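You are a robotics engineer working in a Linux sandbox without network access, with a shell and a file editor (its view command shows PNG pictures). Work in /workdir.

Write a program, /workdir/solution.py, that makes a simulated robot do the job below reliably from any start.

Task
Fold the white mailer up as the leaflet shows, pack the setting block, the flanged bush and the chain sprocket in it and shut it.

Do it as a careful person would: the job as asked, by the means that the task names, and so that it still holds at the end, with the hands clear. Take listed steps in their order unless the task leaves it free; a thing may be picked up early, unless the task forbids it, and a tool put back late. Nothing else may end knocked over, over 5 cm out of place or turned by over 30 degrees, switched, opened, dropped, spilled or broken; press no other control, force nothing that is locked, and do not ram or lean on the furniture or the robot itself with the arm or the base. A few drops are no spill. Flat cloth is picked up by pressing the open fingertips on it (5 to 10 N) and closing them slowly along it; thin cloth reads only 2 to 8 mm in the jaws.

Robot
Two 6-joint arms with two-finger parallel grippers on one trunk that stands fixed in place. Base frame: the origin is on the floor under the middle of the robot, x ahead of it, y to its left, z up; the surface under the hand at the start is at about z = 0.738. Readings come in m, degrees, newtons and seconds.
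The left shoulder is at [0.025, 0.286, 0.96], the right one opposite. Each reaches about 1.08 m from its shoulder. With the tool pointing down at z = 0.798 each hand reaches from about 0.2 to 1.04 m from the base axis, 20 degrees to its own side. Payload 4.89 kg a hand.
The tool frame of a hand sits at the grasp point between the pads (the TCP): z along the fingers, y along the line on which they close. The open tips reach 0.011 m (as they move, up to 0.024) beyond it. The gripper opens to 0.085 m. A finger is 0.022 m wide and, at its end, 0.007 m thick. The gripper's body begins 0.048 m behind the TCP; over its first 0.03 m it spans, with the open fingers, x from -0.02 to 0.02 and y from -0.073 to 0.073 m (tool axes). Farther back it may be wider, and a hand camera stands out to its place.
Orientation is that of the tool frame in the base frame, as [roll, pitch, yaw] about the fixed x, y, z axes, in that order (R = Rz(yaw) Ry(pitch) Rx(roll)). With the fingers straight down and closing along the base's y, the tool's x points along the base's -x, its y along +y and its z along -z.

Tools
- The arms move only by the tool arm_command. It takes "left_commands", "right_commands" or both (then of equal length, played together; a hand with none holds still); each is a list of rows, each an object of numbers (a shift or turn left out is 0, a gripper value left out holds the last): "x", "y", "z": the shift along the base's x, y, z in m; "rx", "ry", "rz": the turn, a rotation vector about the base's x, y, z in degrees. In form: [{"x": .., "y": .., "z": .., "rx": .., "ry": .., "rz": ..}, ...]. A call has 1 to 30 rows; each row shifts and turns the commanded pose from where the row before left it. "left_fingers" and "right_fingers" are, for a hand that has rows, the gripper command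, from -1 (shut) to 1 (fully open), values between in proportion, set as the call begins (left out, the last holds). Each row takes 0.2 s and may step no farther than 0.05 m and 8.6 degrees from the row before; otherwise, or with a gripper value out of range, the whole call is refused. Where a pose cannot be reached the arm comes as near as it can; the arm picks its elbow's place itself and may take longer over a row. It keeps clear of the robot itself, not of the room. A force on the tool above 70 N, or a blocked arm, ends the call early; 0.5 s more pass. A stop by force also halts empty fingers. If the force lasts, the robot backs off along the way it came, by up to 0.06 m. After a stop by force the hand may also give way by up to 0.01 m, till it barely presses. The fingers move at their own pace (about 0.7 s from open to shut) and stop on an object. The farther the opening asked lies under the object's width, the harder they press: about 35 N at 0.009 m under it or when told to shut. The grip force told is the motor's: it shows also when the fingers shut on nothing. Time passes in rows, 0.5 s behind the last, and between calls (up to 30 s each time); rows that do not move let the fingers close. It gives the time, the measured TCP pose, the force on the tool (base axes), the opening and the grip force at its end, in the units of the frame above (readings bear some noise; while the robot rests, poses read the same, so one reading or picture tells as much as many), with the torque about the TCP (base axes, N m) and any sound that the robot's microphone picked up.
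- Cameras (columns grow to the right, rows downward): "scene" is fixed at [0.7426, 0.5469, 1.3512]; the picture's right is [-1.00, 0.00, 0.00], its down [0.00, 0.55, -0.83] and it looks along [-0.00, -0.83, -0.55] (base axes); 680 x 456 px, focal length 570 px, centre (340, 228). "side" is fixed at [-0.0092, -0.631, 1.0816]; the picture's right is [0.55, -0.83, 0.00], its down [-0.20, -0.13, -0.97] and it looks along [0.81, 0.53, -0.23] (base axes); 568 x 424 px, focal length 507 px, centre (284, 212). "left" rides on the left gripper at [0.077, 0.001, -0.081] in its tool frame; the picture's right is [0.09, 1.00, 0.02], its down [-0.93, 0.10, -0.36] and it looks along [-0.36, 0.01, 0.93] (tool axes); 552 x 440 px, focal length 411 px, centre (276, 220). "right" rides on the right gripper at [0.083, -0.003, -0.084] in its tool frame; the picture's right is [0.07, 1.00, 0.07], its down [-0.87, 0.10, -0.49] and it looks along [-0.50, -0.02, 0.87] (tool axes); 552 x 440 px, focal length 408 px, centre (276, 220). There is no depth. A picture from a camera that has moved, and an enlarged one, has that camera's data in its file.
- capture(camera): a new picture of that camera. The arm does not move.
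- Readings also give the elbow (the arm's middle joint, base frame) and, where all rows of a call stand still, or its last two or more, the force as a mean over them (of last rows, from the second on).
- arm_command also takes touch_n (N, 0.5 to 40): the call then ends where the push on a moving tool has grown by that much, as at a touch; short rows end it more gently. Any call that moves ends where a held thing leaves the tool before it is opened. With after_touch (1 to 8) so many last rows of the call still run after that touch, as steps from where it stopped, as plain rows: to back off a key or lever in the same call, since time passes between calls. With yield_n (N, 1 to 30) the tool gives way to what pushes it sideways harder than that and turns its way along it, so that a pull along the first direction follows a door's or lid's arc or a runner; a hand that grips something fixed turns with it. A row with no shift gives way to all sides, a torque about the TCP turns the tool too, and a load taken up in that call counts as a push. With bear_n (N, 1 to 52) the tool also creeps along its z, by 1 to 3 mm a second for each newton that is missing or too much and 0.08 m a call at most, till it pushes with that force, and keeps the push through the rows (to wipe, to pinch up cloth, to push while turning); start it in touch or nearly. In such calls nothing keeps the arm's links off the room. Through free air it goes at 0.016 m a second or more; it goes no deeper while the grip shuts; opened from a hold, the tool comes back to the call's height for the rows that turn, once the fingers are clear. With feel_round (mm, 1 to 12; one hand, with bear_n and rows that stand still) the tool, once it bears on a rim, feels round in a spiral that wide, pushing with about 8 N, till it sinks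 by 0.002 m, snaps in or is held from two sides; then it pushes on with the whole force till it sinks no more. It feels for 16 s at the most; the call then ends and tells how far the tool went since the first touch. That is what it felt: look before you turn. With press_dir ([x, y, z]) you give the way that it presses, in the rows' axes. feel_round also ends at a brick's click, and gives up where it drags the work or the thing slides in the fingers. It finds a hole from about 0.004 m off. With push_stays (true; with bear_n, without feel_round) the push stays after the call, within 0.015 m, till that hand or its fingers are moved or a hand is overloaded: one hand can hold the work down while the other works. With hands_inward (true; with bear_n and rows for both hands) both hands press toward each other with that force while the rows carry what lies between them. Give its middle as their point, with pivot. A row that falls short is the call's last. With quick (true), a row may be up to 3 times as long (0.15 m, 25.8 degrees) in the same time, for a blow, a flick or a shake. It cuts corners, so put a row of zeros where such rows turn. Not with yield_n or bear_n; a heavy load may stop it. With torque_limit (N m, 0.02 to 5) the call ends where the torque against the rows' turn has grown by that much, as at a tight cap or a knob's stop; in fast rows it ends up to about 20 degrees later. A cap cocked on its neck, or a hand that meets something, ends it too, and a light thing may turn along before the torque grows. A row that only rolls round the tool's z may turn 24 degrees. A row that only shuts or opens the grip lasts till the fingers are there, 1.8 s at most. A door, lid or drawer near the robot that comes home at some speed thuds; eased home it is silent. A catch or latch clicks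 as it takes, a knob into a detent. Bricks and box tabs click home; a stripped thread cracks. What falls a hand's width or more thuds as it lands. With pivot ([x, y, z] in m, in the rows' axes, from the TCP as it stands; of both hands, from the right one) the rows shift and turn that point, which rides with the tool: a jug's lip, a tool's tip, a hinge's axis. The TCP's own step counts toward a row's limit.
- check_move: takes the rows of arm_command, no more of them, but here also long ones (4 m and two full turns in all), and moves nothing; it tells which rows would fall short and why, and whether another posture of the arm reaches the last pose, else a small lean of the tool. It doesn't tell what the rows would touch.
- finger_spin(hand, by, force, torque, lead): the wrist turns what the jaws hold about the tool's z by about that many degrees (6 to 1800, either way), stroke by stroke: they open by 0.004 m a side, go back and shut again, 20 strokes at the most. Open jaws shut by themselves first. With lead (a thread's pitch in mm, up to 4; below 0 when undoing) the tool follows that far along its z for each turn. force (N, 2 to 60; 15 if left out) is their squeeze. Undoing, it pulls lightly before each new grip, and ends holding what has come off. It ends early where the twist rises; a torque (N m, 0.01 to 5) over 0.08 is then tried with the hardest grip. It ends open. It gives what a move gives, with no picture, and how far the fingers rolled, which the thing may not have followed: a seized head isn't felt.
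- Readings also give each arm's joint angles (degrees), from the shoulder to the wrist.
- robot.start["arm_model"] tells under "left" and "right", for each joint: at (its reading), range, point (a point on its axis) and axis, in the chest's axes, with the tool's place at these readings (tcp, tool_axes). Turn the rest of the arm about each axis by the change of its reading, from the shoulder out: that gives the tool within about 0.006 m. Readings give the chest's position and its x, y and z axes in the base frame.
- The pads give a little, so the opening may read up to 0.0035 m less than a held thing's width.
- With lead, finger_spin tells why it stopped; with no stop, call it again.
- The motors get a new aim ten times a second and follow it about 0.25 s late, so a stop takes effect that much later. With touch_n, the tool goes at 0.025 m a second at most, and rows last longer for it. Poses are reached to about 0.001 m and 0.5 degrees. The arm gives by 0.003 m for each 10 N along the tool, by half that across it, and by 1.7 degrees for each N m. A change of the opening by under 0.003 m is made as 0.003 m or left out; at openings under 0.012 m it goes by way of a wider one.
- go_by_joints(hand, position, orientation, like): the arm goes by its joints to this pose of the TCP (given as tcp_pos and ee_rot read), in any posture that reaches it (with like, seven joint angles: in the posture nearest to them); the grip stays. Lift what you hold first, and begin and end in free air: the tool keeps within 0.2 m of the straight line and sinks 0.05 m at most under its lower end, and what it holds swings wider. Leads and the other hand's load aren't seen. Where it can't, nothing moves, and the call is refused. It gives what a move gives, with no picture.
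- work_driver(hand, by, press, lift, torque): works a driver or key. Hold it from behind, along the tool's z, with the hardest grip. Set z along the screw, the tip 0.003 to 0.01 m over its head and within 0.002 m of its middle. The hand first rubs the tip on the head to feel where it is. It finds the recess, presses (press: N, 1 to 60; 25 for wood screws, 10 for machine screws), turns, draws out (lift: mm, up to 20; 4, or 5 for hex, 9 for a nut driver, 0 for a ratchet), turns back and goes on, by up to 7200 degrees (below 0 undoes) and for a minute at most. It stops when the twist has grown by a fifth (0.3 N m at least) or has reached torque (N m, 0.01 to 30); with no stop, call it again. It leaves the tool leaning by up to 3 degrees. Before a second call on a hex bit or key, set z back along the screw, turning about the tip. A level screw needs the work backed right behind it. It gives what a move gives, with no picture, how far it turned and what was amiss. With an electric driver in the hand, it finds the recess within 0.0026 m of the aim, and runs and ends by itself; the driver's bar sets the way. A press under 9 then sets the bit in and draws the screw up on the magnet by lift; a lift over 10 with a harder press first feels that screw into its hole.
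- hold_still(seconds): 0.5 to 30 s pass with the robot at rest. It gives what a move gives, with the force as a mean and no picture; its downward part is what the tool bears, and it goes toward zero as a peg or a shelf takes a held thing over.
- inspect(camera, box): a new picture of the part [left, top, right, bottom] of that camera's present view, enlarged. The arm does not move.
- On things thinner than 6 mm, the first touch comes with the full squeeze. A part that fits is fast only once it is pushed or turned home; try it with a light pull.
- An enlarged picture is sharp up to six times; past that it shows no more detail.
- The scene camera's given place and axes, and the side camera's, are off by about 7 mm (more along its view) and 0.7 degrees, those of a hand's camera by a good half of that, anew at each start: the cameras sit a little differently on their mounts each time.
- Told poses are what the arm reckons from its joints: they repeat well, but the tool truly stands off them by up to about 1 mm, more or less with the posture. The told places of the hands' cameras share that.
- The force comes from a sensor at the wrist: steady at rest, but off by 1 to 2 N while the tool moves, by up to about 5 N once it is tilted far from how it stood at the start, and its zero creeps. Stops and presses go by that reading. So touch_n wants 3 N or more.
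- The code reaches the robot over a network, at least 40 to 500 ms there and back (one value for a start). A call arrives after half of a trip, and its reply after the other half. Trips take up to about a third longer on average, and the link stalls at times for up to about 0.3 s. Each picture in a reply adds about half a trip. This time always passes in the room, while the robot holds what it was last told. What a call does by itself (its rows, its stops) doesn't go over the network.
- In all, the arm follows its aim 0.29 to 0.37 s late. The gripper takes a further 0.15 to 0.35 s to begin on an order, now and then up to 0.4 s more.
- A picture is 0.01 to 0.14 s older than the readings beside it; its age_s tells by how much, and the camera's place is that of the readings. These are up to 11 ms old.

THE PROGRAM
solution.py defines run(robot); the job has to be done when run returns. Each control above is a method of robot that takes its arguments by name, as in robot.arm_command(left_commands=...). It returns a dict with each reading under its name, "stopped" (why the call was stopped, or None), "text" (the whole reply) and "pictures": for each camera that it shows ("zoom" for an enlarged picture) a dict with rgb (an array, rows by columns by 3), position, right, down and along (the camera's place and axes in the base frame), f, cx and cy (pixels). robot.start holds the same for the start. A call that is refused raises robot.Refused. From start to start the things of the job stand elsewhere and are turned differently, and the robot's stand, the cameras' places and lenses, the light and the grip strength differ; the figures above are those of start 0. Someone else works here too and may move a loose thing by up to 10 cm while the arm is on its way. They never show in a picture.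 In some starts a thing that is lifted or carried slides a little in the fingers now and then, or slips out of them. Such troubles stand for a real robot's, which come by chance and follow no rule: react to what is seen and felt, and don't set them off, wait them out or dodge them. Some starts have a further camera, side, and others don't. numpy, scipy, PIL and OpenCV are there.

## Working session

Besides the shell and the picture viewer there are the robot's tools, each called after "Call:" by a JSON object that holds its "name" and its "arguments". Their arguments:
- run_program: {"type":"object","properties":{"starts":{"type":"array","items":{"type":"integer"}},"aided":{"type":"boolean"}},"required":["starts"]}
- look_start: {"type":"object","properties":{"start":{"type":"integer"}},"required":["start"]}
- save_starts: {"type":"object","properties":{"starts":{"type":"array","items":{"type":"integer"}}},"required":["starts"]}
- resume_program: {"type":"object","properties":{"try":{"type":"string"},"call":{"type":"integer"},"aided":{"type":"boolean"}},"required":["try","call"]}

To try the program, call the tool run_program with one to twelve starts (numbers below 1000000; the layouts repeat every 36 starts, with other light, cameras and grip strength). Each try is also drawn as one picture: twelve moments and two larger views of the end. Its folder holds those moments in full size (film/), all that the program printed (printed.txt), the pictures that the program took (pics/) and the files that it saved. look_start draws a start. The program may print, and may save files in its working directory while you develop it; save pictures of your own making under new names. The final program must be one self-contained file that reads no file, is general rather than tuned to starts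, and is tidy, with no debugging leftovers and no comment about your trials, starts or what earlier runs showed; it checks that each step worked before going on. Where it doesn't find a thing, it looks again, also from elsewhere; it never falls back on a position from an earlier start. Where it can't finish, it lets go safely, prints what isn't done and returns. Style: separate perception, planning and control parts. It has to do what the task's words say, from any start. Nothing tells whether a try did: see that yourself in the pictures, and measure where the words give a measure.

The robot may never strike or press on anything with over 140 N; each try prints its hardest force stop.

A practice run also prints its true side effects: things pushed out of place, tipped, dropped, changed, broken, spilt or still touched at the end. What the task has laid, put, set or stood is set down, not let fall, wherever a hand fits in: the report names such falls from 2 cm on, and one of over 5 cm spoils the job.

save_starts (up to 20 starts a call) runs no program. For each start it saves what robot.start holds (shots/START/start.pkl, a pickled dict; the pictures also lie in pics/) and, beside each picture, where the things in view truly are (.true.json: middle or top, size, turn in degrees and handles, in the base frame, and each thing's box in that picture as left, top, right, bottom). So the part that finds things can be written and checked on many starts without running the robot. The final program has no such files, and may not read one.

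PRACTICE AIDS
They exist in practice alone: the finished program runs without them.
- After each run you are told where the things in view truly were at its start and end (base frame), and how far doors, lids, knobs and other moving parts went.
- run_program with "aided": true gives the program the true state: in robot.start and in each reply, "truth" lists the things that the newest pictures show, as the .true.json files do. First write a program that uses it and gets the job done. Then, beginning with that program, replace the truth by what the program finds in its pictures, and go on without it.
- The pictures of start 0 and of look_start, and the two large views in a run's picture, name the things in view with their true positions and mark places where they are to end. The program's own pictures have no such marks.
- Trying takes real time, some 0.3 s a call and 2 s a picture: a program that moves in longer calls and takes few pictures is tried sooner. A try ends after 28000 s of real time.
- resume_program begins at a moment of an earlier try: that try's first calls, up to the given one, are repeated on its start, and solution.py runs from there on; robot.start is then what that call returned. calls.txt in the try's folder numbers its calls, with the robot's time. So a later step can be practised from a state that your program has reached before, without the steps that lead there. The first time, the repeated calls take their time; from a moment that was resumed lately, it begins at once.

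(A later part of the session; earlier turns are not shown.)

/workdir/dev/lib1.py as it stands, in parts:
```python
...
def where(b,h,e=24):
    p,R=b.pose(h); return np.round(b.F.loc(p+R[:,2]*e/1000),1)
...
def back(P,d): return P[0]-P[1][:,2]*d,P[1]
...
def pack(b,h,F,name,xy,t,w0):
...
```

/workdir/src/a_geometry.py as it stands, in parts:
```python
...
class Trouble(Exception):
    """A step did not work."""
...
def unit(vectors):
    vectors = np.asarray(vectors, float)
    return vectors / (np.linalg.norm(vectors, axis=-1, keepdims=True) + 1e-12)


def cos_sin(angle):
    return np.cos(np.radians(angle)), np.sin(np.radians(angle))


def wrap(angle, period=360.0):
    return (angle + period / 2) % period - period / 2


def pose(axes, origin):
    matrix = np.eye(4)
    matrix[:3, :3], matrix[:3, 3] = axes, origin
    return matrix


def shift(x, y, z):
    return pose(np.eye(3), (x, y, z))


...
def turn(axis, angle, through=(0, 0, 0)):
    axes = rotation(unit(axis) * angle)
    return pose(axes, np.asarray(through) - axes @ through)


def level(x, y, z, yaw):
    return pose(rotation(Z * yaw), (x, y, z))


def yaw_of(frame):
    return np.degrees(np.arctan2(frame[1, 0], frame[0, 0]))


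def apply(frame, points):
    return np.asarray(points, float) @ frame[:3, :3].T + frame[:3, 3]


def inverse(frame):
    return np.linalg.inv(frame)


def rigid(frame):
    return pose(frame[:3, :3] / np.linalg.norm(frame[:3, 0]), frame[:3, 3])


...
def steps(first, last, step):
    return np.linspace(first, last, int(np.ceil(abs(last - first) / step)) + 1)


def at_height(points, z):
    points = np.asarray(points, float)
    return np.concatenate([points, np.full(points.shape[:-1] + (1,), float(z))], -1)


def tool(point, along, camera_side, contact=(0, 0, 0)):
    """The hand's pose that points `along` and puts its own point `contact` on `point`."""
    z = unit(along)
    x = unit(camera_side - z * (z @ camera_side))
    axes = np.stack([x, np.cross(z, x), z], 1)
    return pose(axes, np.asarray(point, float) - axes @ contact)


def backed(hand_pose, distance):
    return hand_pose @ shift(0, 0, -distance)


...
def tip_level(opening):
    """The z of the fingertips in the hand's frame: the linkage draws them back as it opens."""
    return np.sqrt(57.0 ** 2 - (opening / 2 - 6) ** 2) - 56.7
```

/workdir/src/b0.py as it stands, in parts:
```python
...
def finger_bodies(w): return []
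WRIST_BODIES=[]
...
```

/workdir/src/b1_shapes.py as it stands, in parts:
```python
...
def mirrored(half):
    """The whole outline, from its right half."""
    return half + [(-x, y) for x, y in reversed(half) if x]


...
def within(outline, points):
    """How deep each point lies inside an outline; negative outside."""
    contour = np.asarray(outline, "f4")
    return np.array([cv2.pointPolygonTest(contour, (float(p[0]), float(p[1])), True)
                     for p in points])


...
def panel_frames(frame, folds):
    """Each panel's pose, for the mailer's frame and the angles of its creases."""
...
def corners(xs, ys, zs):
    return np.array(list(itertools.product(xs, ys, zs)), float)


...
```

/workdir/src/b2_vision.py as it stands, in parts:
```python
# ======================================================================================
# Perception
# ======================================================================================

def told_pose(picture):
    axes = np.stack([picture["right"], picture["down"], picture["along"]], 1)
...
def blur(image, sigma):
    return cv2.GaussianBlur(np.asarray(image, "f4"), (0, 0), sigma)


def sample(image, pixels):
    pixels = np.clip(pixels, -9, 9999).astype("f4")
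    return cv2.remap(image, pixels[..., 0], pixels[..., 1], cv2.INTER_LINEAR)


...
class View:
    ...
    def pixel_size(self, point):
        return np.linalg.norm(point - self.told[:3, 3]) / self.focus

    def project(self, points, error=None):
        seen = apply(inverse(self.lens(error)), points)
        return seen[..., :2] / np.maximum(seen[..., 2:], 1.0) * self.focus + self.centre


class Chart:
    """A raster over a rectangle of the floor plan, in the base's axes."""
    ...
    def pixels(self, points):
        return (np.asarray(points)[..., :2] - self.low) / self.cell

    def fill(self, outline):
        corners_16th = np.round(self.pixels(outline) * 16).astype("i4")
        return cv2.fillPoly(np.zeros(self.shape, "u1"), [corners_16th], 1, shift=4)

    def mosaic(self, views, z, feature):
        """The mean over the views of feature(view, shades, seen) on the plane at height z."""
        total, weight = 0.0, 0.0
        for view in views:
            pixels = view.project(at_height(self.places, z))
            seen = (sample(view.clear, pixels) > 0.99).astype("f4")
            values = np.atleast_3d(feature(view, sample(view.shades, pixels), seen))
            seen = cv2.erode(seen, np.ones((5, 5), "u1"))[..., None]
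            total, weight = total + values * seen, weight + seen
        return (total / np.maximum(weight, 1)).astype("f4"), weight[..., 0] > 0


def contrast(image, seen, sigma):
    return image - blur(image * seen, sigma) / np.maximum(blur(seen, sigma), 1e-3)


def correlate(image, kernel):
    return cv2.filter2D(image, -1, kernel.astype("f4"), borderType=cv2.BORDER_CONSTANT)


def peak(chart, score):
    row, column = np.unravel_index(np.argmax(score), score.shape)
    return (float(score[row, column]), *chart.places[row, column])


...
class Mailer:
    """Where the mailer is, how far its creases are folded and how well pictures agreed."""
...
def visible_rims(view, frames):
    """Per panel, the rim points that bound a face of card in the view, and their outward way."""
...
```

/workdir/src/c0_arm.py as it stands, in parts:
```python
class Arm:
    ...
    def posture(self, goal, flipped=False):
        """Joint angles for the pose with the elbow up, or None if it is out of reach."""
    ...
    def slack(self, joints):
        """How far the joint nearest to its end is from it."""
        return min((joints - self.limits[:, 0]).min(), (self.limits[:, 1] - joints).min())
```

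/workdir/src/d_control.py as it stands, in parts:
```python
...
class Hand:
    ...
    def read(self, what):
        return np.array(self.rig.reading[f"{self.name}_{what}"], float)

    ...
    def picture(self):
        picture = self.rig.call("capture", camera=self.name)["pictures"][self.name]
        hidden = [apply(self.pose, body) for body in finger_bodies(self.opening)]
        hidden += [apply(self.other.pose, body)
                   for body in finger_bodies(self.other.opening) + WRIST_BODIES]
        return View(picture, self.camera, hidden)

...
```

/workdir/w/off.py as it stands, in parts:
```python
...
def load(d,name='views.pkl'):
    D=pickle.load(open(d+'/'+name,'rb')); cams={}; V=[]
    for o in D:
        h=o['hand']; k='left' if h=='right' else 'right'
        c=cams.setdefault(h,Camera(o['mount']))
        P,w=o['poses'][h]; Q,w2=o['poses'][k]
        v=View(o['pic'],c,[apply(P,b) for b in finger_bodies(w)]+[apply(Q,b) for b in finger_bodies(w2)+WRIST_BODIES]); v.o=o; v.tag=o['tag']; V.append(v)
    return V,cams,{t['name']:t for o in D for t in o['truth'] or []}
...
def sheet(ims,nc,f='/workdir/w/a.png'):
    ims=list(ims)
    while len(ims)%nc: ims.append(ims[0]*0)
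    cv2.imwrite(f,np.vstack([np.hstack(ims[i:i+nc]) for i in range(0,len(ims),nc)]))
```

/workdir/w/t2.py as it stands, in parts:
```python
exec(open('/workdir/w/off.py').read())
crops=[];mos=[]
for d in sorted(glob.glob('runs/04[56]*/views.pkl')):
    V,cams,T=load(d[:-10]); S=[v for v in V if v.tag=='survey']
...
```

View /workdir/w/a.png

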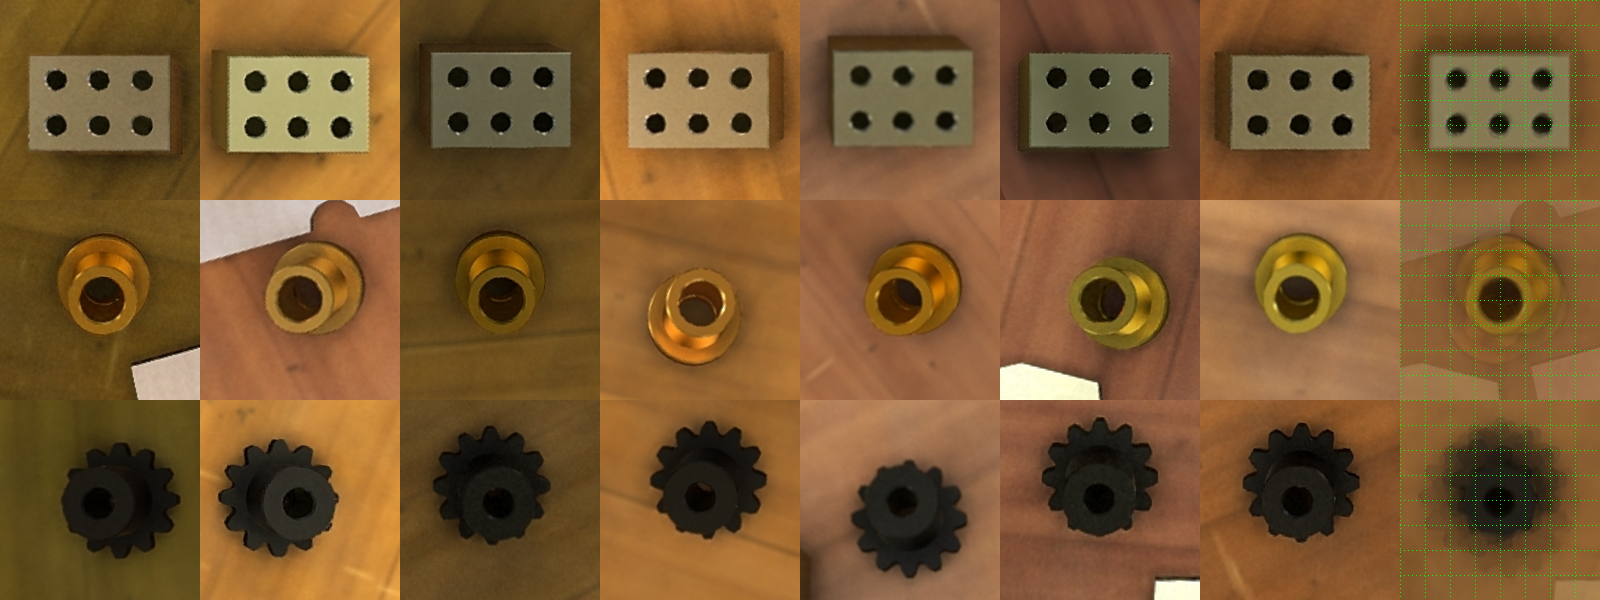

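View /workdir/w/b.png

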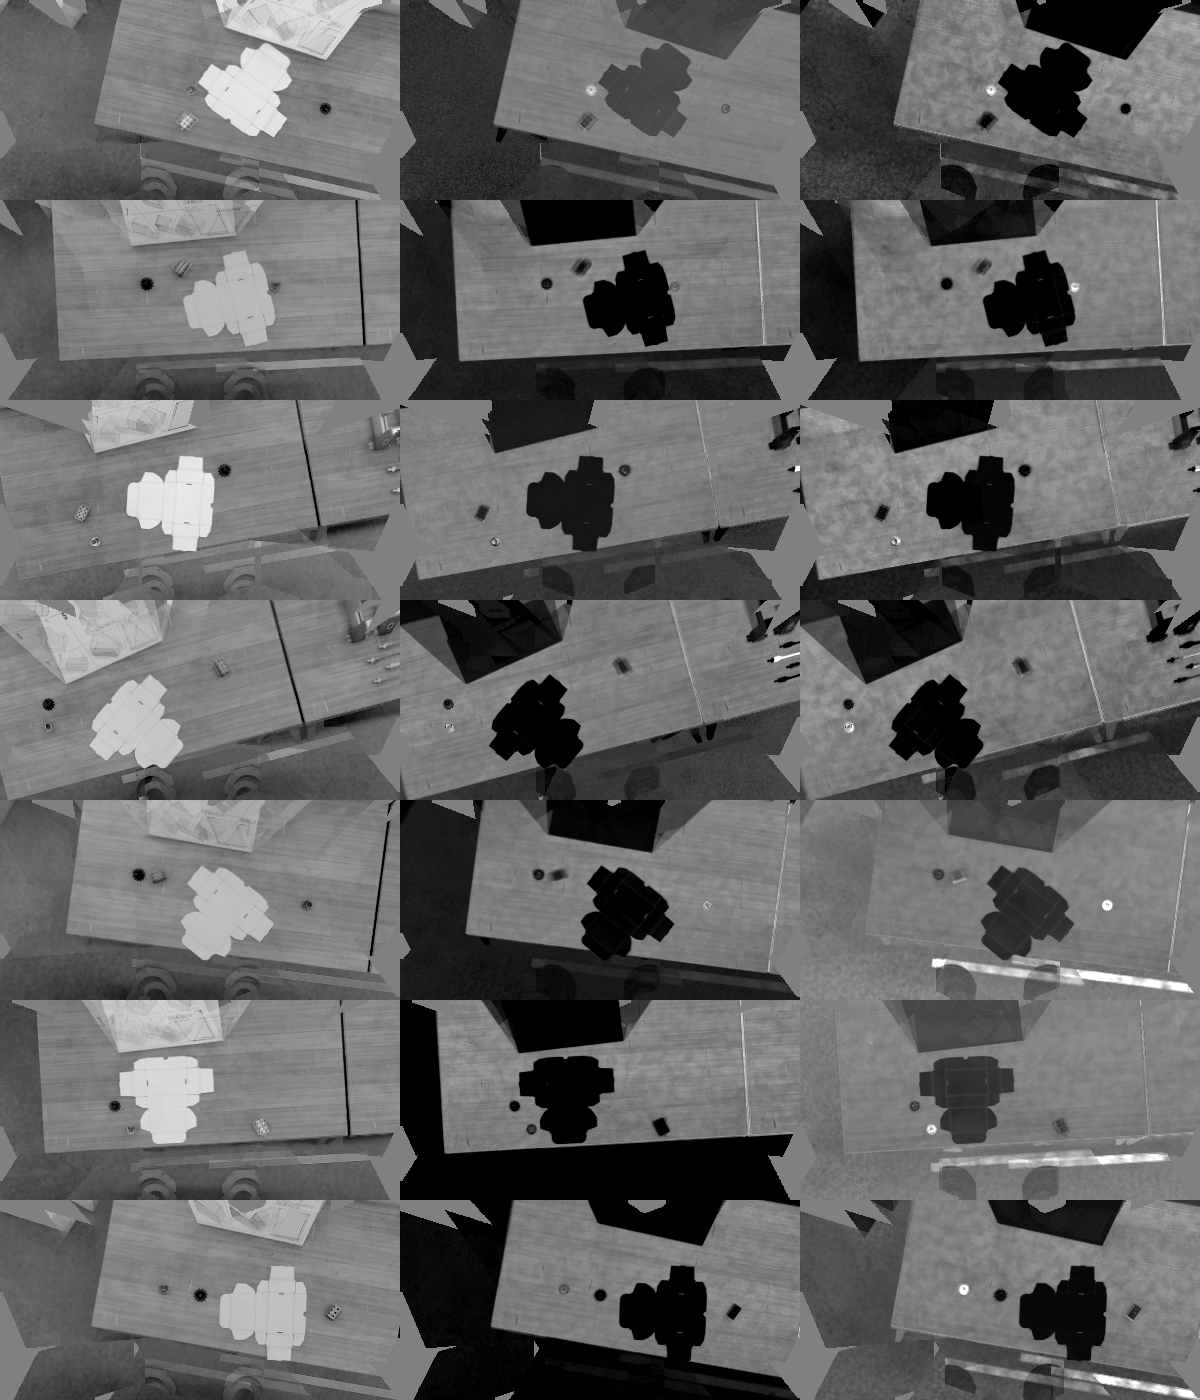

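```bash
cd /workdir && cat > src/b3_things.py <<'EOF'
# ---- the bench -----------------------------------------------------------------------

def disc(radius):
    return cv2.getStructuringElement(cv2.MORPH_ELLIPSE, (2 * int(radius) + 1,) * 2)


def woodenness(view, shades, _seen):
    red, green, blue = np.moveaxis(blur(shades, 0.7) - view.camera.wood, 2, 0)
    distance = np.sqrt(((red + green + blue) / 1.0) ** 2 + ((red - green) / 0.045) ** 2
                       + ((red + green - 2 * blue) / 0.36) ** 2)
    return np.clip(2.6 - distance, 0, 1)


class Bench:
    """The wooden top round the blank: its front edge, and how far each place is from its bounds."""

    def __init__(self, views, blank):
        self.chart = chart = Chart((350, -900), (1300, 900), 2.5)
        z = blank[2, 3]
        card = chart.fill(apply(blank, at_height(BLANK, 0)))
        covered = cv2.dilate(card, disc(4)) > 0
        ring = (cv2.dilate(card, disc(24)) > 0) & ~covered
        for camera in {view.camera for view in views}:
            shades, seen = chart.mosaic([view for view in views if view.camera is camera], z,
                                        lambda view, shades, seen: shades)
            camera.wood = np.median(shades[ring & seen], 0)
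        wood = chart.mosaic(views, z, woodenness)[0][..., 0] > 0.55
        top = cv2.morphologyEx((wood | covered).astype("u1"), cv2.MORPH_OPEN, disc(3))
        top = cv2.morphologyEx(top, cv2.MORPH_CLOSE, disc(2))
        outlines, _ = cv2.findContours(top, cv2.RETR_EXTERNAL, cv2.CHAIN_APPROX_SIMPLE)
        top = cv2.drawContours(top * 0, [max(outlines, key=cv2.contourArea)], 0, 1, cv2.FILLED)
        self.frame = self.front_edge(top, covered, z)
        self.top = cv2.morphologyEx(top, cv2.MORPH_CLOSE, disc(20))
        self.room = chart.cell * (cv2.distanceTransform(self.top, cv2.DIST_L2, 5)
                                  - cv2.distanceTransform(1 - self.top, cv2.DIST_L2, 5))

    def front_edge(self, top, covered, z):
        rows, first = np.arange(len(top)), top.argmax(1)
        points = self.chart.places[rows, first][(first > 0) & ~covered[rows, first]]
        x, y = (points[np.abs(points[:, 1]) < 550] - (self.chart.cell / 2, 0)).T
        if len(x) < 120:
            raise Trouble("the bench's front edge is not seen")
        lines = [np.polyfit(y[[k, k + 100]], x[[k, k + 100]], 1) for k in range(len(x) - 100)]
        line = max(lines, key=lambda line: np.sum(np.abs(np.polyval(line, y) - x) < 4))
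        for _ in range(3):
            near = np.abs(np.polyval(line, y) - x) < 5
            line = np.polyfit(y[near], x[near], 1)
        return level(line[1], 0, z, -90 - np.degrees(np.arctan(line[0])))

    def room_at(self, points):
        """The distance from the bounds of the bare top; negative outside it."""
        return sample(self.room + 99, self.chart.pixels(np.atleast_2d(points))[None])[0] - 99

    def depth_of(self, points):
        return apply(inverse(self.frame), points)[..., 1]


# ---- the parts -----------------------------------------------------------------------

def circle(radius, z, centre=(0, 0)):
    return at_height(np.stack(cos_sin(np.arange(0, 360, 10.0)), 1) * radius + centre, z)


def balanced(plus, minus):
    return plus / plus.sum() - minus / minus.sum()


class Part:
    """One of the things to pack. A kind of part tells what marks it out in a picture."""

    name, radius, grip_width, yaws, least_score = "", 0.0, 0.0, (0,), 0.0
    height = 19.5

    def __init__(self):
        self.frame, self.size, self.packed = None, 1.0, False

    @property
    def place(self):
        return self.frame[:3, 3]

    def match(self, views, chart, z, allowed, variants, eye):
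        """The best (score, x, y, yaw, size, height), for a part seen from `eye` relative to it."""
        features, _ = chart.mosaic(views, z + self.height,
                                   lambda *picture: self.feature(*picture, chart.cell))
        half = chart.cell * round(48 / chart.cell)
        patch, found = Chart((-half, -half), (half + 0.1, half + 0.1), chart.cell), []
        for yaw, size, height in variants:
            def draw(*outlines):
                points = apply(turn(Z, yaw), np.vstack(outlines) * (size, size, 1)) - eye
                points = eye + points * (self.height - eye[2]) / points[:, 2:]
                return patch.fill(cv2.convexHull(points[:, :2].astype("f4"))[:, 0])
            kernels = np.atleast_3d(self.pattern(draw, height, chart.cell))
            score = sum(correlate(features[..., k], kernels[..., k]) for k in range(kernels.shape[2]))
            found.append((*peak(chart, score * allowed), yaw, size, height))
        return max(found)

    def find(self, views, bench, others, reach=None):
        """Look for the part, all over the bench or within reach of where it last was."""
        z = bench.frame[2, 3]
        if reach is None:
            chart, eye = Chart((450, -750), (1200, 750), 1.5), Z * 1e5
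        else:
            chart = Chart(self.place[:2] - reach - 45, self.place[:2] + reach + 45, 1.0)
            eye = views[0].eye - self.place
        allowed = sample(bench.room + 99, bench.chart.pixels(chart.places)) > 90
        for other in others:
            if other is not self and other.frame is not None:
                allowed &= np.linalg.norm(chart.places - other.place[:2], axis=2) > 33
        score, x, y, yaw, size, _ = self.match(
            views, chart, z, allowed, itertools.product(self.yaws, (0.96, 1.04), [self.height]), eye)
        if reach is not None:
            yaws = yaw + np.arange(-6, 7, 2) if len(self.yaws) > 1 else self.yaws
            score, x, y, yaw, size, _ = self.match(
                views, Chart((x - 55, y - 55), (x + 55, y + 55), 0.5), z, True,
                itertools.product(yaws, (0.92, 0.96, 1.0, 1.04, 1.08), (18, self.height, 21)),
                views[0].eye - (x, y, z))
        self.score = score
        if score < self.least_score:
            return False
        self.frame, self.size = level(x, y, z, yaw), size
        return True


class Sprocket(Part):
    """A black toothed disc under a hub."""

    name, radius, grip_width, least_score = "chain sprocket", 24.5, 30.0, 0.5

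    @staticmethod
    def feature(view, shades, _seen, _cell):
        return np.clip((view.camera.wood[0] - shades[..., 0] - 0.3) / 0.4, 0, 1)

    @staticmethod
    def pattern(draw, height, cell):
        body = draw(circle(22.5, 0), circle(22.5, 4)) | draw(circle(15, 0), circle(15, height))
        return balanced(body, cv2.dilate(body, disc(9 / cell)) - body)


class Block(Part):
    """A steel block with six holes."""

    name, radius, grip_width, least_score = "setting block", 34.0, 56.0, 0.33
    yaws, width = range(0, 180, 10), 38.0

    @staticmethod
    def feature(_view, shades, seen, cell):
        return np.clip(contrast(shades.mean(2), seen, 4 / cell), -0.4, 0.3)

    def pattern(self, draw, _height, _cell):
        holes = sum(draw(circle(3.8, self.height, (x, y))) for x in (-17, 0, 17) for y in (-9, 9))
        return balanced(draw(corners((-26, 26), (-17, 17), [self.height])) - holes, holes)


class Bush(Part):
    """A brass tube on a flange: of the wood's colour, so it is told by its round edges."""

    name, radius, grip_width, least_score = "flanged bush", 20.0, 28.0, 0.3

    @staticmethod
    def slopes(image, sigma):
        """Per pixel, the squared slope of an image times the cosine and sine of twice its bearing."""
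        dy, dx = np.gradient(np.atleast_3d(blur(image, sigma)), axis=(0, 1))
        return np.stack([(dx * dx - dy * dy).sum(2), (2 * dx * dy).sum(2)], 2)

    def feature(self, _view, shades, _seen, cell):
        slopes = self.slopes(shades, 0.7 / cell) / cell ** 2
        return slopes / (np.linalg.norm(slopes, axis=2, keepdims=True) + 0.08 ** 2)

    def pattern(self, draw, height, cell):
        tube = cv2.dilate(draw(circle(14, 3), circle(14, height)), disc(2 / cell))
        flange, rim, bore = (self.slopes(draw(circle(radius, z)), 0.8 / cell)
                             for radius, z in ((20, 3), (14, height), (9, height)))
        edges = flange * (1 - tube[..., None]) + rim + 2 * bore
        return edges / np.linalg.norm(edges, axis=2).sum()


EOF
cat > w/t3.py <<'EOF'
exec(open('/workdir/w/off.py').read())
mos=[]
for d in sorted(glob.glob('runs/04[56]*/views.pkl')):
    V,cams,T=load(d[:-10]); S=[v for v in V if v.tag=='survey']
    F,E=pickle.load(open(d[:-9]+'cal.pkl','rb'))
    for k in cams: cams[k].error=E[k]
    t=time.time(); B=Bench(S,F); print(d[9:16],B.frame[:3,3],round(yaw_of(B.frame)+90,1),'%.1f s'%(time.time()-t))
    parts=[Sprocket(),Block(),Bush()]
    w=B.chart.mosaic(S,F[2,3],woodenness)[0][...,0]; im=np.stack([w*255,w*155+B.top*100,w*255],2).astype('u1')
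    a,b=B.chart.pixels(apply(B.frame,[(-700,0,0),(700,0,0)])).astype(int); cv2.line(im,tuple(map(int,a)),tuple(map(int,b)),(0,0,255)); mos.append(cv2.resize(np.ascontiguousarray(im.transpose(1,0,2)[::-1,::-1]),None,fx=.6,fy=.6,interpolation=cv2.INTER_AREA))
    for p in parts:
        t=time.time(); ok=p.find(S,B,parts); c=np.array(T[p.name]['centre'][:2])*1000
        s='  %-9s %.2f %s %.1fs'%(p.name[:9],p.score,p.place[:2]-c if ok else None,time.time()-t)
        v=[v for v in V if v.tag==p.name]; t=time.time(); p.frame=level(*c,F[2,3],0); ok=p.find(v,B,parts,110)
        s+=' | %.2f %s yaw %.0f size %.2f/%.2f %.1fs'%(p.score,p.place[:2]-c,wrap(yaw_of(p.frame)-T[p.name]['yaw'],180)*(len(p.yaws)>1),p.size,T[p.name]['size'][0]/{'s':.056,'f':.04,'c':.049}[p.name[0]],time.time()-t)
        p.s=s; p.v=v
    for p in parts:
        q=type(p)(); q.find(S,B,parts); s1=q.score; q.frame=p.frame; q.find(p.v,B,parts,110); print(p.s,'false %.2f %.2f'%(s1,q.score))
sheet(mos,4)
EOF
python w/t3.py
```

```text
start0/ [608.74   0.   738.09] -12.3 0.3 s
  chain spr 0.75 [-6.  2.] 0.2s | 0.92 [ 1. -1.] yaw 0 size 1.00/0.94 0.1s false 0.39 0.04
  setting b 0.41 [ 0.5 -1. ] 0.9s | 0.56 [ 0. -1.] yaw -1 size 1.08/1.07 0.5s false 0.21 0.55
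  flanged b 0.46 [-0.5  0. ] 0.5s | 0.84 [-0.5 -0.5] yaw -0 size 1.04/1.05 0.2s false 0.16 0.19
start14 [583.08   0.   740.75] 2.9 0.3 s
  chain spr 0.62 [-8.5  4. ] 0.2s | 0.86 [-1.   1.5] yaw 0 size 1.08/1.04 0.1s false 0.30 0.39
  setting b 0.36 [-0.5  1. ] 0.8s | 0.60 [0.5 2. ] yaw 1 size 1.00/0.98 0.5s false 0.20 0.60
  flanged b 0.38 [0.5 1. ] 0.5s | 0.83 [0. 1.] yaw -0 size 0.92/0.97 0.2s false 0.15 0.22
start22 [605.9    0.   748.14] 10.0 0.2 s
  chain spr 0.51 [-8.   9.5] 0.2s | 0.87 [-0.5  2. ] yaw 0 size 1.08/1.04 0.1s false 0.40 0.75
  setting b 0.39 [-0.5  0.5] 0.8s | 0.59 [-1.  -0.5] yaw 0 size 0.92/0.95 0.5s false 0.17 0.58
  flanged b 0.52 [0. 1.] 0.5s | 0.84 [ 0.  -0.5] yaw 0 size 0.92/0.95 0.2s false 0.16 0.18
start30 [594.86   0.   745.06] 14.6 0.2 s
  chain spr 0.89 [-9. -5.] 0.2s | 0.92 [-2.   0.5] yaw -0 size 1.04/0.98 0.1s false 0.40 0.64
  setting b 0.31 None 0.8s | 0.57 [1.  0.5] yaw 0 size 1.04/1.04 0.5s false 0.15 0.56
  flanged b 0.45 [-1. -2.] 0.4s | 0.73 [-2.  -0.5] yaw 0 size 1.00/1.07 0.1s false 0.22 0.09
start34 [593.44   0.   738.2 ] -7.4 0.2 s
  chain spr 0.64 [-10.   -0.5] 0.2s | 0.86 [-1.5  0.5] yaw 0 size 1.08/1.04 0.1s false 0.46 0.71
  setting b 0.28 None 0.8s | 0.52 [-1. -1.] yaw 0 size 0.92/0.95 0.5s false 0.20 0.17
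  flanged b 0.50 [-0.5  0.5] 0.4s | 0.86 [0.5 0. ] yaw -0 size 0.96/1.02 0.1s false 0.14 0.81
start4/ [620.99   0.   730.09] 3.4 0.2 s
  chain spr 0.66 [-6.5 -5. ] 0.2s | 0.91 [-0.5  1. ] yaw -0 size 1.00/0.94 0.1s false 0.38 0.03
  setting b 0.44 [-0.5  1. ] 0.8s | 0.55 [-1.5 -0.5] yaw 1 size 1.04/1.07 0.5s false 0.21 0.54
  flanged b 0.51 [-1.5 -1. ] 0.4s | 0.80 [-0.5  0. ] yaw 0 size 0.96/1.00 0.1s false 0.16 0.17
start9/ [617.07   0.   735.49] -9.8 0.2 s
  chain spr 0.56 [-6.5  3.5] 0.2s | 0.83 [-0.5  1. ] yaw 0 size 1.08/1.08 0.1s false 0.44 0.33
  setting b 0.39 [0.  1.5] 0.8s | 0.61 [0. 1.] yaw 0 size 0.96/0.96 0.5s false 0.16 0.60
  flanged b 0.43 [0.5 0.5] 0.4s | 0.84 [0.  1.5] yaw -0 size 1.00/1.02 0.1s false 0.12 0.22
```

View /workdir/w/a.png

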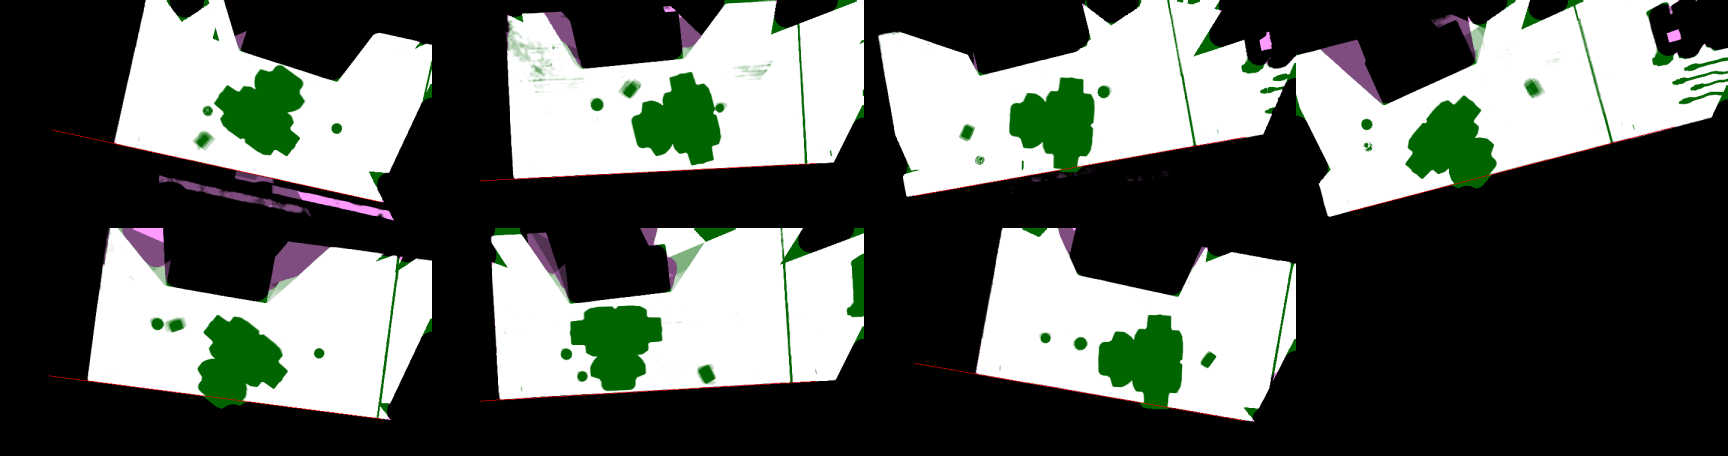

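```bash
cd /workdir && rm src/b0.py && python - <<'EOF'
s=open('src/b3_things.py').read()
s=s.replace('''        wood = chart.mosaic(views, z, woodenness)[0][..., 0] > 0.55
        top = cv2.morphologyEx((wood | covered).astype("u1"), cv2.MORPH_OPEN, disc(3))
        top = cv2.morphologyEx(top, cv2.MORPH_CLOSE, disc(2))
''','''        wood = np.maximum(chart.mosaic(views, z, woodenness)[0][..., 0], covered)
        likely, sure = (cv2.morphologyEx((wood > share).astype("u1"), cv2.MORPH_OPEN, disc(3))
                        for share in (0.52, 0.7))
        top = cv2.morphologyEx(likely, cv2.MORPH_CLOSE, disc(2))
''').replace('''        self.frame = self.front_edge(top, covered, z)
        self.top = cv2.morphologyEx(top, cv2.MORPH_CLOSE, disc(20))
        self.room = chart.cell * (cv2.distanceTransform(self.top, cv2.DIST_L2, 5)
                                  - cv2.distanceTransform(1 - self.top, cv2.DIST_L2, 5))
''','''        self.frame = self.front_edge(top & sure, covered, z)
        self.room = chart.distances(cv2.morphologyEx(top, cv2.MORPH_CLOSE, disc(20)))
        self.bare = chart.distances(top & likely)
''').replace('''    def room_at(self, points):
        """The distance from the bounds of the bare top; negative outside it."""
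        return sample(self.room + 99, self.chart.pixels(np.atleast_2d(points))[None])[0] - 99

''','').replace('''    """The wooden top round the blank: its front edge, and how far each place is from its bounds."""''','''    """The wooden top round the blank, with its frame.

    `room` tells how far points are from where the top ends or something large stands on it,
    `bare` how far from anything that is neither wood nor the blank.
    """''')
s=s.replace("sample(bench.room + 99, bench.chart.pixels(chart.places)) > 90","bench.room(chart.places) > -10")
s=s.replace("    height = 19.5\n","    height = plane = 19.5\n").replace("z + self.height,\n","z + self.plane,\n").replace("(self.height - eye[2])","(self.plane - eye[2])")
s=s.replace('''"chain sprocket", 24.5, 30.0, 0.5
''','''"chain sprocket", 24.5, 30.0, 0.6
    plane = 8.0
''').replace('34.0, 56.0, 0.33','34.0, 56.0, 0.36').replace('20.0, 28.0, 0.3','20.0, 28.0, 0.42')
s=s.replace('''            score, x, y, yaw, size, _ = self.match(
                views, Chart((x - 55, y - 55), (x + 55, y + 55), 0.5), z, True,
''','''            chart = Chart((x - 55, y - 55), (x + 55, y + 55), 0.5)
            score, x, y, yaw, size, _ = self.match(
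                views, chart, z, np.linalg.norm(chart.places - (x, y), axis=2) < 12,
''').replace("if score < self.least_score:","if score < self.least_score * (0.6 if reach is None else 1):")
open('src/b3_things.py','w').write(s)
s=open('src/b2_vision.py').read()
s=s.replace('''    def mosaic(self''','''    def distances(self, region):
        """A function that tells how deep points lie in the region; negative outside."""
        inside, outside = (cv2.distanceTransform(mask.astype("u1"), cv2.DIST_L2, 5)
                           for mask in (region > 0, region == 0))
        lifted = self.cell * (inside - outside) + 999

        def depth(points):
            pixels = self.pixels(points)
            found = sample(lifted, pixels[(None,) * (3 - pixels.ndim)]) - 999
            return found.reshape(pixels.shape[:-1])
        return depth

    def mosaic(self''')
s+='''def search_mailer(view, guess, reach, yaw_reach):
    """The mailer as guessed, slid and turned on the bench to where its edges suit the view best."""
    frames = panel_frames(guess.frame, guess.folds)
    rims = visible_rims(view, frames).items()
    points, beyond = (np.vstack([apply(frames[name], p + out * outward)
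                                 for name, (p, outward) in rims])[::2] for out in (0, 1))
    sigma = 2.5 / view.pixel_size(guess.frame[:3, 3])
    slopes = np.stack(np.gradient(blur(view.shades[..., 2], sigma))[::-1], 2) * sigma
    slopes *= view.clear[..., None] / (np.linalg.norm(slopes, axis=2, keepdims=True) + 0.1)
    offsets = corners(steps(-reach, reach, 3), steps(-reach, reach, 3), [0])
    found = []
    for yaw in steps(-yaw_reach, yaw_reach, 2):
        turned = turn(Z, yaw, guess.frame[:3, 3])
        normals = unit(view.project(apply(turned, beyond)) - view.project(apply(turned, points)))
        pixels = view.project(apply(turned, points) + offsets[:, None])
        scores = -np.sum(sample(slopes.astype("f4"), pixels) * normals, (1, 2))
        found.append((scores.max(), shift(*offsets[scores.argmax()]) @ turned))
    return Mailer(max(found, key=lambda entry: entry[0])[1] @ guess.frame, guess.folds)


'''
open('src/b2_vision.py','w').write(s)
s=open('src/c0_arm.py').read()
open('src/c0_arm.py','w').write('''# ======================================================================================
# Planning
# ======================================================================================

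'''+s+'''
    def reaches(self, *goals):
        """Whether all the poses are reached with some range to spare."""
        postures = (self.posture(goal) for goal in goals)
        return all(joints is not None and self.slack(joints) > 10 for joints in postures)


''')
EOF
cat > src/c1_plans.py <<'EOF'
# ---- where to look from --------------------------------------------------------------

BENCH_HEIGHT = 738.0  # as the robot's description gives it; measured before it is relied on
SURVEY = [((560, 430, 490), (790, 450)), ((720, 200, 490), (720, 420)),
          ((560, 130, 490), (790, 80)), ((700, 150, 470), (730, 140)),
          ((720, 430, 420), (740, 30))]  # eye and target of the left camera, over the bench


def rest_pose(side):
    return tool((520, -side * 430, BENCH_HEIGHT + 330), -Z, -X)


def viewing_pose(camera, eye, target):
    """The hand's pose that shows the target a little above the fingers in the picture."""
    along = unit(np.subtract(target, eye))
    right = unit(np.cross(Z, along))
    lens = pose(np.stack([right, np.cross(along, right), along], 1), eye) @ turn(X, -7)
    return lens @ inverse(camera.mount)


def overlook(hand, target, distance):
    """A pose within reach that shows the target, from as steeply above as can be."""
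    bearing = unit((target - hand.arm.points[0]) * (1, 1, 0))
    for slant in (20, 30, 40, 50, 60):
        c, s = cos_sin(slant)
        goal = viewing_pose(hand.camera, target + distance * (c * Z - s * bearing), target)
        if hand.arm.reaches(goal):
            return goal
    raise Trouble("no place within reach shows what is to be looked at")


# ---- sliding the flat blank ----------------------------------------------------------

BALANCE = np.array([0.0, 42.0, CARD])  # the blank's middle: it sweeps least when turned about it
TURNING_DEPTH, WALLS_DEPTH, SIDES_DEPTH, PACKING_DEPTH = 130.0, 45.0, 20.0, 80.0


def station(bench, blank, depth, yaw=0.0):
    """The mailer's frame when its base lies this far in from the bench's edge."""
    return bench.frame @ level(0, depth, 0, yaw) @ inverse(rigid(blank)) @ blank


def overhanging_side(bench, blank):
    """The side panel that is brought over the bench's edge with the least turning."""
    return 1 if yaw_of(inverse(bench.frame) @ blank) < 0 else -1


def slid(frame, place, angle):
    """Frames of the blank as its middle goes straight to the place while it turns."""
    middle = apply(frame, BALANCE)
    return [shift(*(place - middle) * (share, share, 0)) @ turn(Z, angle * share, middle) @ frame
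            for share in np.linspace(0, 1, 9)]


def plan_strokes(bench, frame, goal):
    """Strokes that take the blank to the goal, each as (number of hands, frames on the way)."""
    strokes, turntable = [], apply(bench.frame, (0, TURNING_DEPTH, 0))
    along, depth, _ = apply(inverse(bench.frame) @ frame, BALANCE)
    angle = wrap(yaw_of(goal) - yaw_of(frame))
    if abs(along) > 80 or depth > TURNING_DEPTH + 20 or (depth < 90 and abs(angle) > 20):
        way = slid(frame, apply(bench.frame, (along, TURNING_DEPTH, 0)), 0)
        strokes.append((1, way + slid(way[-1], turntable, 0)))
    count = int(abs(angle) / 50) + 1
    for place in [turntable] * (count - 1) + [apply(goal, BALANCE)]:
        strokes.append((2, slid(strokes[-1][1][-1] if strokes else frame, place, angle / count)))
    return strokes


def turning_spot(bench, frames, side):
    """Where on the blank a fingertip has most leverage while it stays over the bench."""
    spots = corners(range(-170, 171, 10), range(-80, 231, 10), [CARD])
    spots = spots[within(BLANK, spots) > 17]
    ways = np.array([apply(inverse(bench.frame) @ frame, np.vstack([spots, BALANCE]))
                     for frame in frames])
    arms = ways[:, :-1] - ways[:, -1:]
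    merit = np.minimum(side * arms[..., 0], 160).min(0) - 0.5 * np.abs(arms[..., 1].mean(0))
    return spots[np.argmax(merit - 1000 * (ways[:, :-1, 1].min(0) < 25))]


def fingertip_path(hand, frames, spot):
    """Poses that keep a fingertip on a spot of the blank, leaning no more than reach asks for."""
    points = np.array([apply(frame, spot) for frame in frames])
    bearing = unit((points.mean(0) - hand.arm.points[0]) * (1, 1, 0))
    for lean in (12, 25, 38):
        c, s = cos_sin(lean)
        path = [tool(point, s * bearing - c * Z, -bearing, (8, 0, 0)) for point in points]
        if hand.arm.reaches(*path[::4], path[-1]):
            return path
    raise Trouble("the blank lies out of reach")


# ---- folding: poses of a hand in the mailer's frame ----------------------------------
# `side` is -1 for the mailer's left and 1 for its right, `end` -1 for its front and 1 for its back.

WALLS, EARS = {-1: "front", 1: "back"}, {-1: "front ear", 1: "back ear"}
WALL_OVERBEND, EAR_OVERBEND, WING_OVERBEND, FLAP_BEND = 141, 140, 160, 110
CREASE_SETS_IN = 18  # seconds; a crease held that long keeps about 0.6 of its bend


def wall_grip(side, end, angle):
    """Holding the front or back wall by its corner that overhangs the bench."""
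    (c, s), x, y = (cos_sin(45), 66, -78) if end < 0 else (cos_sin(30), 68, 99)
    flat = tool((side * x, y, CARD / 2), (-side * c, -end * s, 0), np.array([-side * s, end * c, 0]))
    wall = PANELS[WALLS[end]]
    return turn(wall.axis, angle, wall.hinge) @ flat


def front_wall_grip(side):
    return tool((0, -54, 22), -Z, side * X)


def base_hold(side):
    return tool((side * 40, 10, 12), (-side * 0.3, 0.55, -1), -Y, (8, 0, 0))


EAR_OPENING = 44.0


def ear_push(side, end, angle, gap=0.0):
    """The tip of one open finger against an ear that is folded this far."""
    c, s = cos_sin(angle)
    wall_lean = 33 / np.tan(np.radians(np.interp(angle, (0, 30, 90, 140), (80, 89, 89, 85))))
    off = CARD / 2 + 3.5 * abs(c) + gap
    x, y = EAR_X + 28 * c + off * s, WALL_Y + wall_lean - 28 * s + off * c
    return tool((side * x, end * (y + EAR_OPENING / 2 + 3.5), 33), (-side * 0.866, 0, -0.5), -Z,
                (-11, 0, tip_level(EAR_OPENING)))


def ear_pinch(side, end):
    """Squeezing a folded ear against its wall."""
    return tool((side * 58, end * 49, 33), (-side * 0.866, 0, -0.5), -Z, (-11, 0, 0))


def ears_grip(side, z, x=EAR_X):
    """Holding both ears of a side where they meet."""
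    c, s = cos_sin(35)
    return tool((side * x, -3, z), (0, s, -c), -Y, (0, 0, -18.5))


ROLL_OPENING = 50.0


def side_push(side, x, y, z, lean, opening=0.0, thickness=7.0):
    """The inner fingertip at a point by the side panel; the hand leans outward and off the lid."""
    c, s = cos_sin(lean)
    upright = tool((0, 0, 0), (-side * s, 0, -c), -Y,
                   (0, side * (opening / 2 + thickness), tip_level(opening)))
    return shift(side * x, min(y, -8), z) @ turn(X, np.interp(lean, (35, 55), (12, 0))) @ upright


def side_lift(side):
    """Down past the bench's edge, under the side panel's overhang, and up with it."""
    path = [side_push(side, x, -42, z, 55) for x, z in ((215, 40), (207, -12), (174, -12))]
    for angle in steps(0, 60, 10):
        c, s = cos_sin(angle)
        path.append(side_push(side, SIDE_X + 87 * c + 1.5 * s, np.interp(angle, (20, 60), (-42, 0)),
                              1.5 + 87 * s - 1.5 * c, np.interp(angle, (35, 90), (55, 35))))
    return path


def side_roll(side):
    """The inner wall is rolled over the ears until the open fingers straddle the double wall."""
    path = []
    for angle in steps(0, 150, 8):
        (c, s), (half_c, half_s) = cos_sin(angle), cos_sin(angle / 2)
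        path.append(side_push(side, SIDE_X - 6 * half_s - 33 * s + 1.5 * c, 0,
                              51.5 + 6 * half_c + 33 * c + 1.5 * s,
                              np.interp(angle, (0, 100), (35, 0)), ROLL_OPENING,
                              np.interp(angle, (70, 110), (7, 0))))
    return path


def side_wall_grip(side, z, x=EAR_X):
    return tool((side * x, -6, z), (0, 0.21, -1), -Y)


def from_side(side, point, lean, contact=(0, 0, 0)):
    c, s = cos_sin(lean)
    return tool(point, (-side * s, 0, -c), side * X, contact)


def lid_grip(side):
    return from_side(side, (side * 58, WALL_Y, 116), 55)


def flap_grip(side):
    return turn(X, 55, (0, WALL_Y, LID_Z + LID_LENGTH)) @ from_side(side, (side * 42, WALL_Y, 171), 55)


def wing_push(side, angle, gap=0.0):
    (c, s), off = cos_sin(angle), CARD / 2 + gap
    return from_side(side, (side * (WING_X + 28 * c + off * s),
                            WALL_Y - 28 * s + off * c + 8 * np.clip(3 * c, -1, 1), 115), 60, (-11, 0, 0))


def on_flap(lid, flap, radius, gap=0.0):
    """The y and z of a point on the flap's outer face."""
    (c, s), (flap_c, flap_s), off = cos_sin(lid), cos_sin(lid + flap), CARD / 2 + gap
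    return (WALL_Y - LID_LENGTH * s - radius * flap_s + off * flap_c,
            LID_Z + LID_LENGTH * c + radius * flap_c + off * flap_s)


def flap_push(side, angle, gap=0.0):
    y, z = on_flap(0, angle, 30, gap)
    return from_side(side, (side * 25, y + 8 * np.clip(3 * cos_sin(angle)[0], -1, 1), z), 35, (11, 0, 0))


def from_front(y, z, lean):
    c, s = cos_sin(lean)
    return tool((0, y, z), (0, s, -c), -Y, (-11, 0, 0))


def tuck_path(lid, flap):
    """A fingertip on the flap draws the lid down and leads the flap in behind the front wall."""
    def touching(lid, flap, gap=0.0):
        return from_front(*on_flap(lid, flap, 25, gap), np.interp(lid + flap, (90, 180), (0, 45)))

    path = [touching(lid, flap, 35), touching(lid, flap, 3)]
    for share in steps(0, 1, 0.04)[1:]:
        path.append(touching(lid + (74.5 - lid) * share, np.interp(
            share, (0, 0.11, 0.34, 0.67, 0.86, 1), (flap, 75, 95, 108, 111, 106))))
    return path


# ---- moving the parts ----------------------------------------------------------------

SEATS = {Sprocket: (-33, 19, 20), Bush: (30, 24, 20), Block: (13, -23, 3)}  # x, y, the hand's lean
OVER_PARTS, OVER_WALLS, ROUND_WINGS = 30.0, 68.0, 215.0


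class Grasp:
    """A way to take a part: the jaws close along `yaw` and the hand leans about that line."""

    def __init__(self, hand, yaw, lean, width):
        self.hand, self.yaw, self.lean, self.width = hand, yaw, lean, width
        self.opening = min(width + 22, 85)

    def at(self, place, yaw=None):
        c, s = cos_sin(self.lean)
        return level(*place, self.yaw if yaw is None else yaw) @ tool(
            (0, 0, 14 + self.lean / 15), (0, s, -c), -Y, (0, 0, tip_level(self.width) - 6))

    def clearance(self, place, others, bench, box):
        """The least gap between the open hand and other parts, the leaflet and the open box."""
        bodies = finger_bodies(self.opening) + WRIST_BODIES
        points = apply(self.at(place), np.vstack([(body + body[:, None]).reshape(-1, 3) / 2
                                                  for body in bodies]))
        heights = points[:, 2] - place[2]
        gaps = [np.where(bench.depth_of(points) > 300, bench.room(points) + 0.35 * heights, 99)]
        gaps += [np.linalg.norm(points[heights < 25, :2] - other.place[:2], axis=1) - other.radius
                 for other in others]
        if box is not None:
            beyond = np.abs(apply(inverse(box), points)) - (115, 55, 195)
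            gaps.append(np.linalg.norm(np.maximum(beyond, 0), axis=1) - 25)
        return min(gap.min() for gap in gaps)


def plan_grasp(part, frame, hands, others, bench, box=None, to_pack=False, least_gap=-12.0):
    """The best grasp of the part where it has this frame, or None. With to_pack, one that fits in
    the box as well."""
    place, options = frame[:3, 3], []
    on_right = apply(inverse(bench.frame if box is None else box), place)[0] > 0
    for hand in hands:
        own_side = (hand.side > 0) == on_right
        bearing = place - hand.arm.points[0]
        easy = np.degrees(np.arctan2(bearing[1], bearing[0])) - 90
        if isinstance(part, Block):
            ways = [(easy + wrap(yaw_of(frame) + across - easy, 180), width)
                    for across, width in ((0, part.grip_width), (90, part.width))[:2 - to_pack]]
        else:
            ways = [(easy + change, part.grip_width) for change in range(-90, 91, 15)]
        leans = [SEATS[type(part)][2]] * own_side if to_pack else (3, 20, 35, 50)
        for (yaw, width), lean in itertools.product(ways, leans):
            grasp = Grasp(hand, yaw, lean, width * part.size)
            gap = grasp.clearance(place, others, bench, box)
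            if gap > least_gap:
                options.append((min(gap, 15) - abs(yaw - easy) / 20 - lean / 8 + 5 * own_side, grasp))
    for _, grasp in sorted(options, key=lambda option: -option[0]):
        if grasp.hand.arm.reaches(grasp.at(place), backed(grasp.at(place), 110)):
            return grasp
    return None


def keep_clear(bench, strokes):
    """How deep points lie in the area that the blank sweeps or the hands need for folding."""
    outlines = [apply(frame, at_height(BLANK, 0)) for _, frames in strokes for frame in frames]
    outlines.append(apply(bench.frame, circle(195, 0, (0, WALLS_DEPTH))))
    outlines.append(apply(bench.frame, at_height(mirrored([(290, 0), (290, 160)]), 0)))
    return bench.chart.distances(np.any([bench.chart.fill(outline) for outline in outlines], 0))


def plan_parking(part, grasp, hands, others, bench, box, needed):
    """The nearest free frame for a part from which it can be packed, and the grasp's yaw there."""
    spots = apply(bench.frame, corners(range(-600, 601, 20), range(80, 401, 20), [0]))
    spots = spots[(needed(spots) < -60) & (bench.bare(spots) > 38) & (bench.room(spots) > 70)]
    for other in others:
        spots = spots[np.linalg.norm(spots - other.place, axis=1) > 95]
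    for spot in sorted(spots, key=lambda spot: np.linalg.norm(spot - part.place)):
        for change in (0, -30, 30, -60, 60, -90, 90):
            frame = level(*spot, yaw_of(part.frame) + change)
            square = abs(wrap(yaw_of(frame) - yaw_of(box), 180)) < 50 or not isinstance(part, Block)
            if (square and plan_grasp(part, frame, hands, others, bench, box, True, 10)
                    and grasp.hand.arm.reaches(grasp.at(spot, grasp.yaw + change))):
                return frame, grasp.yaw + change
    return None


EOF
```

```text
(no output)
```

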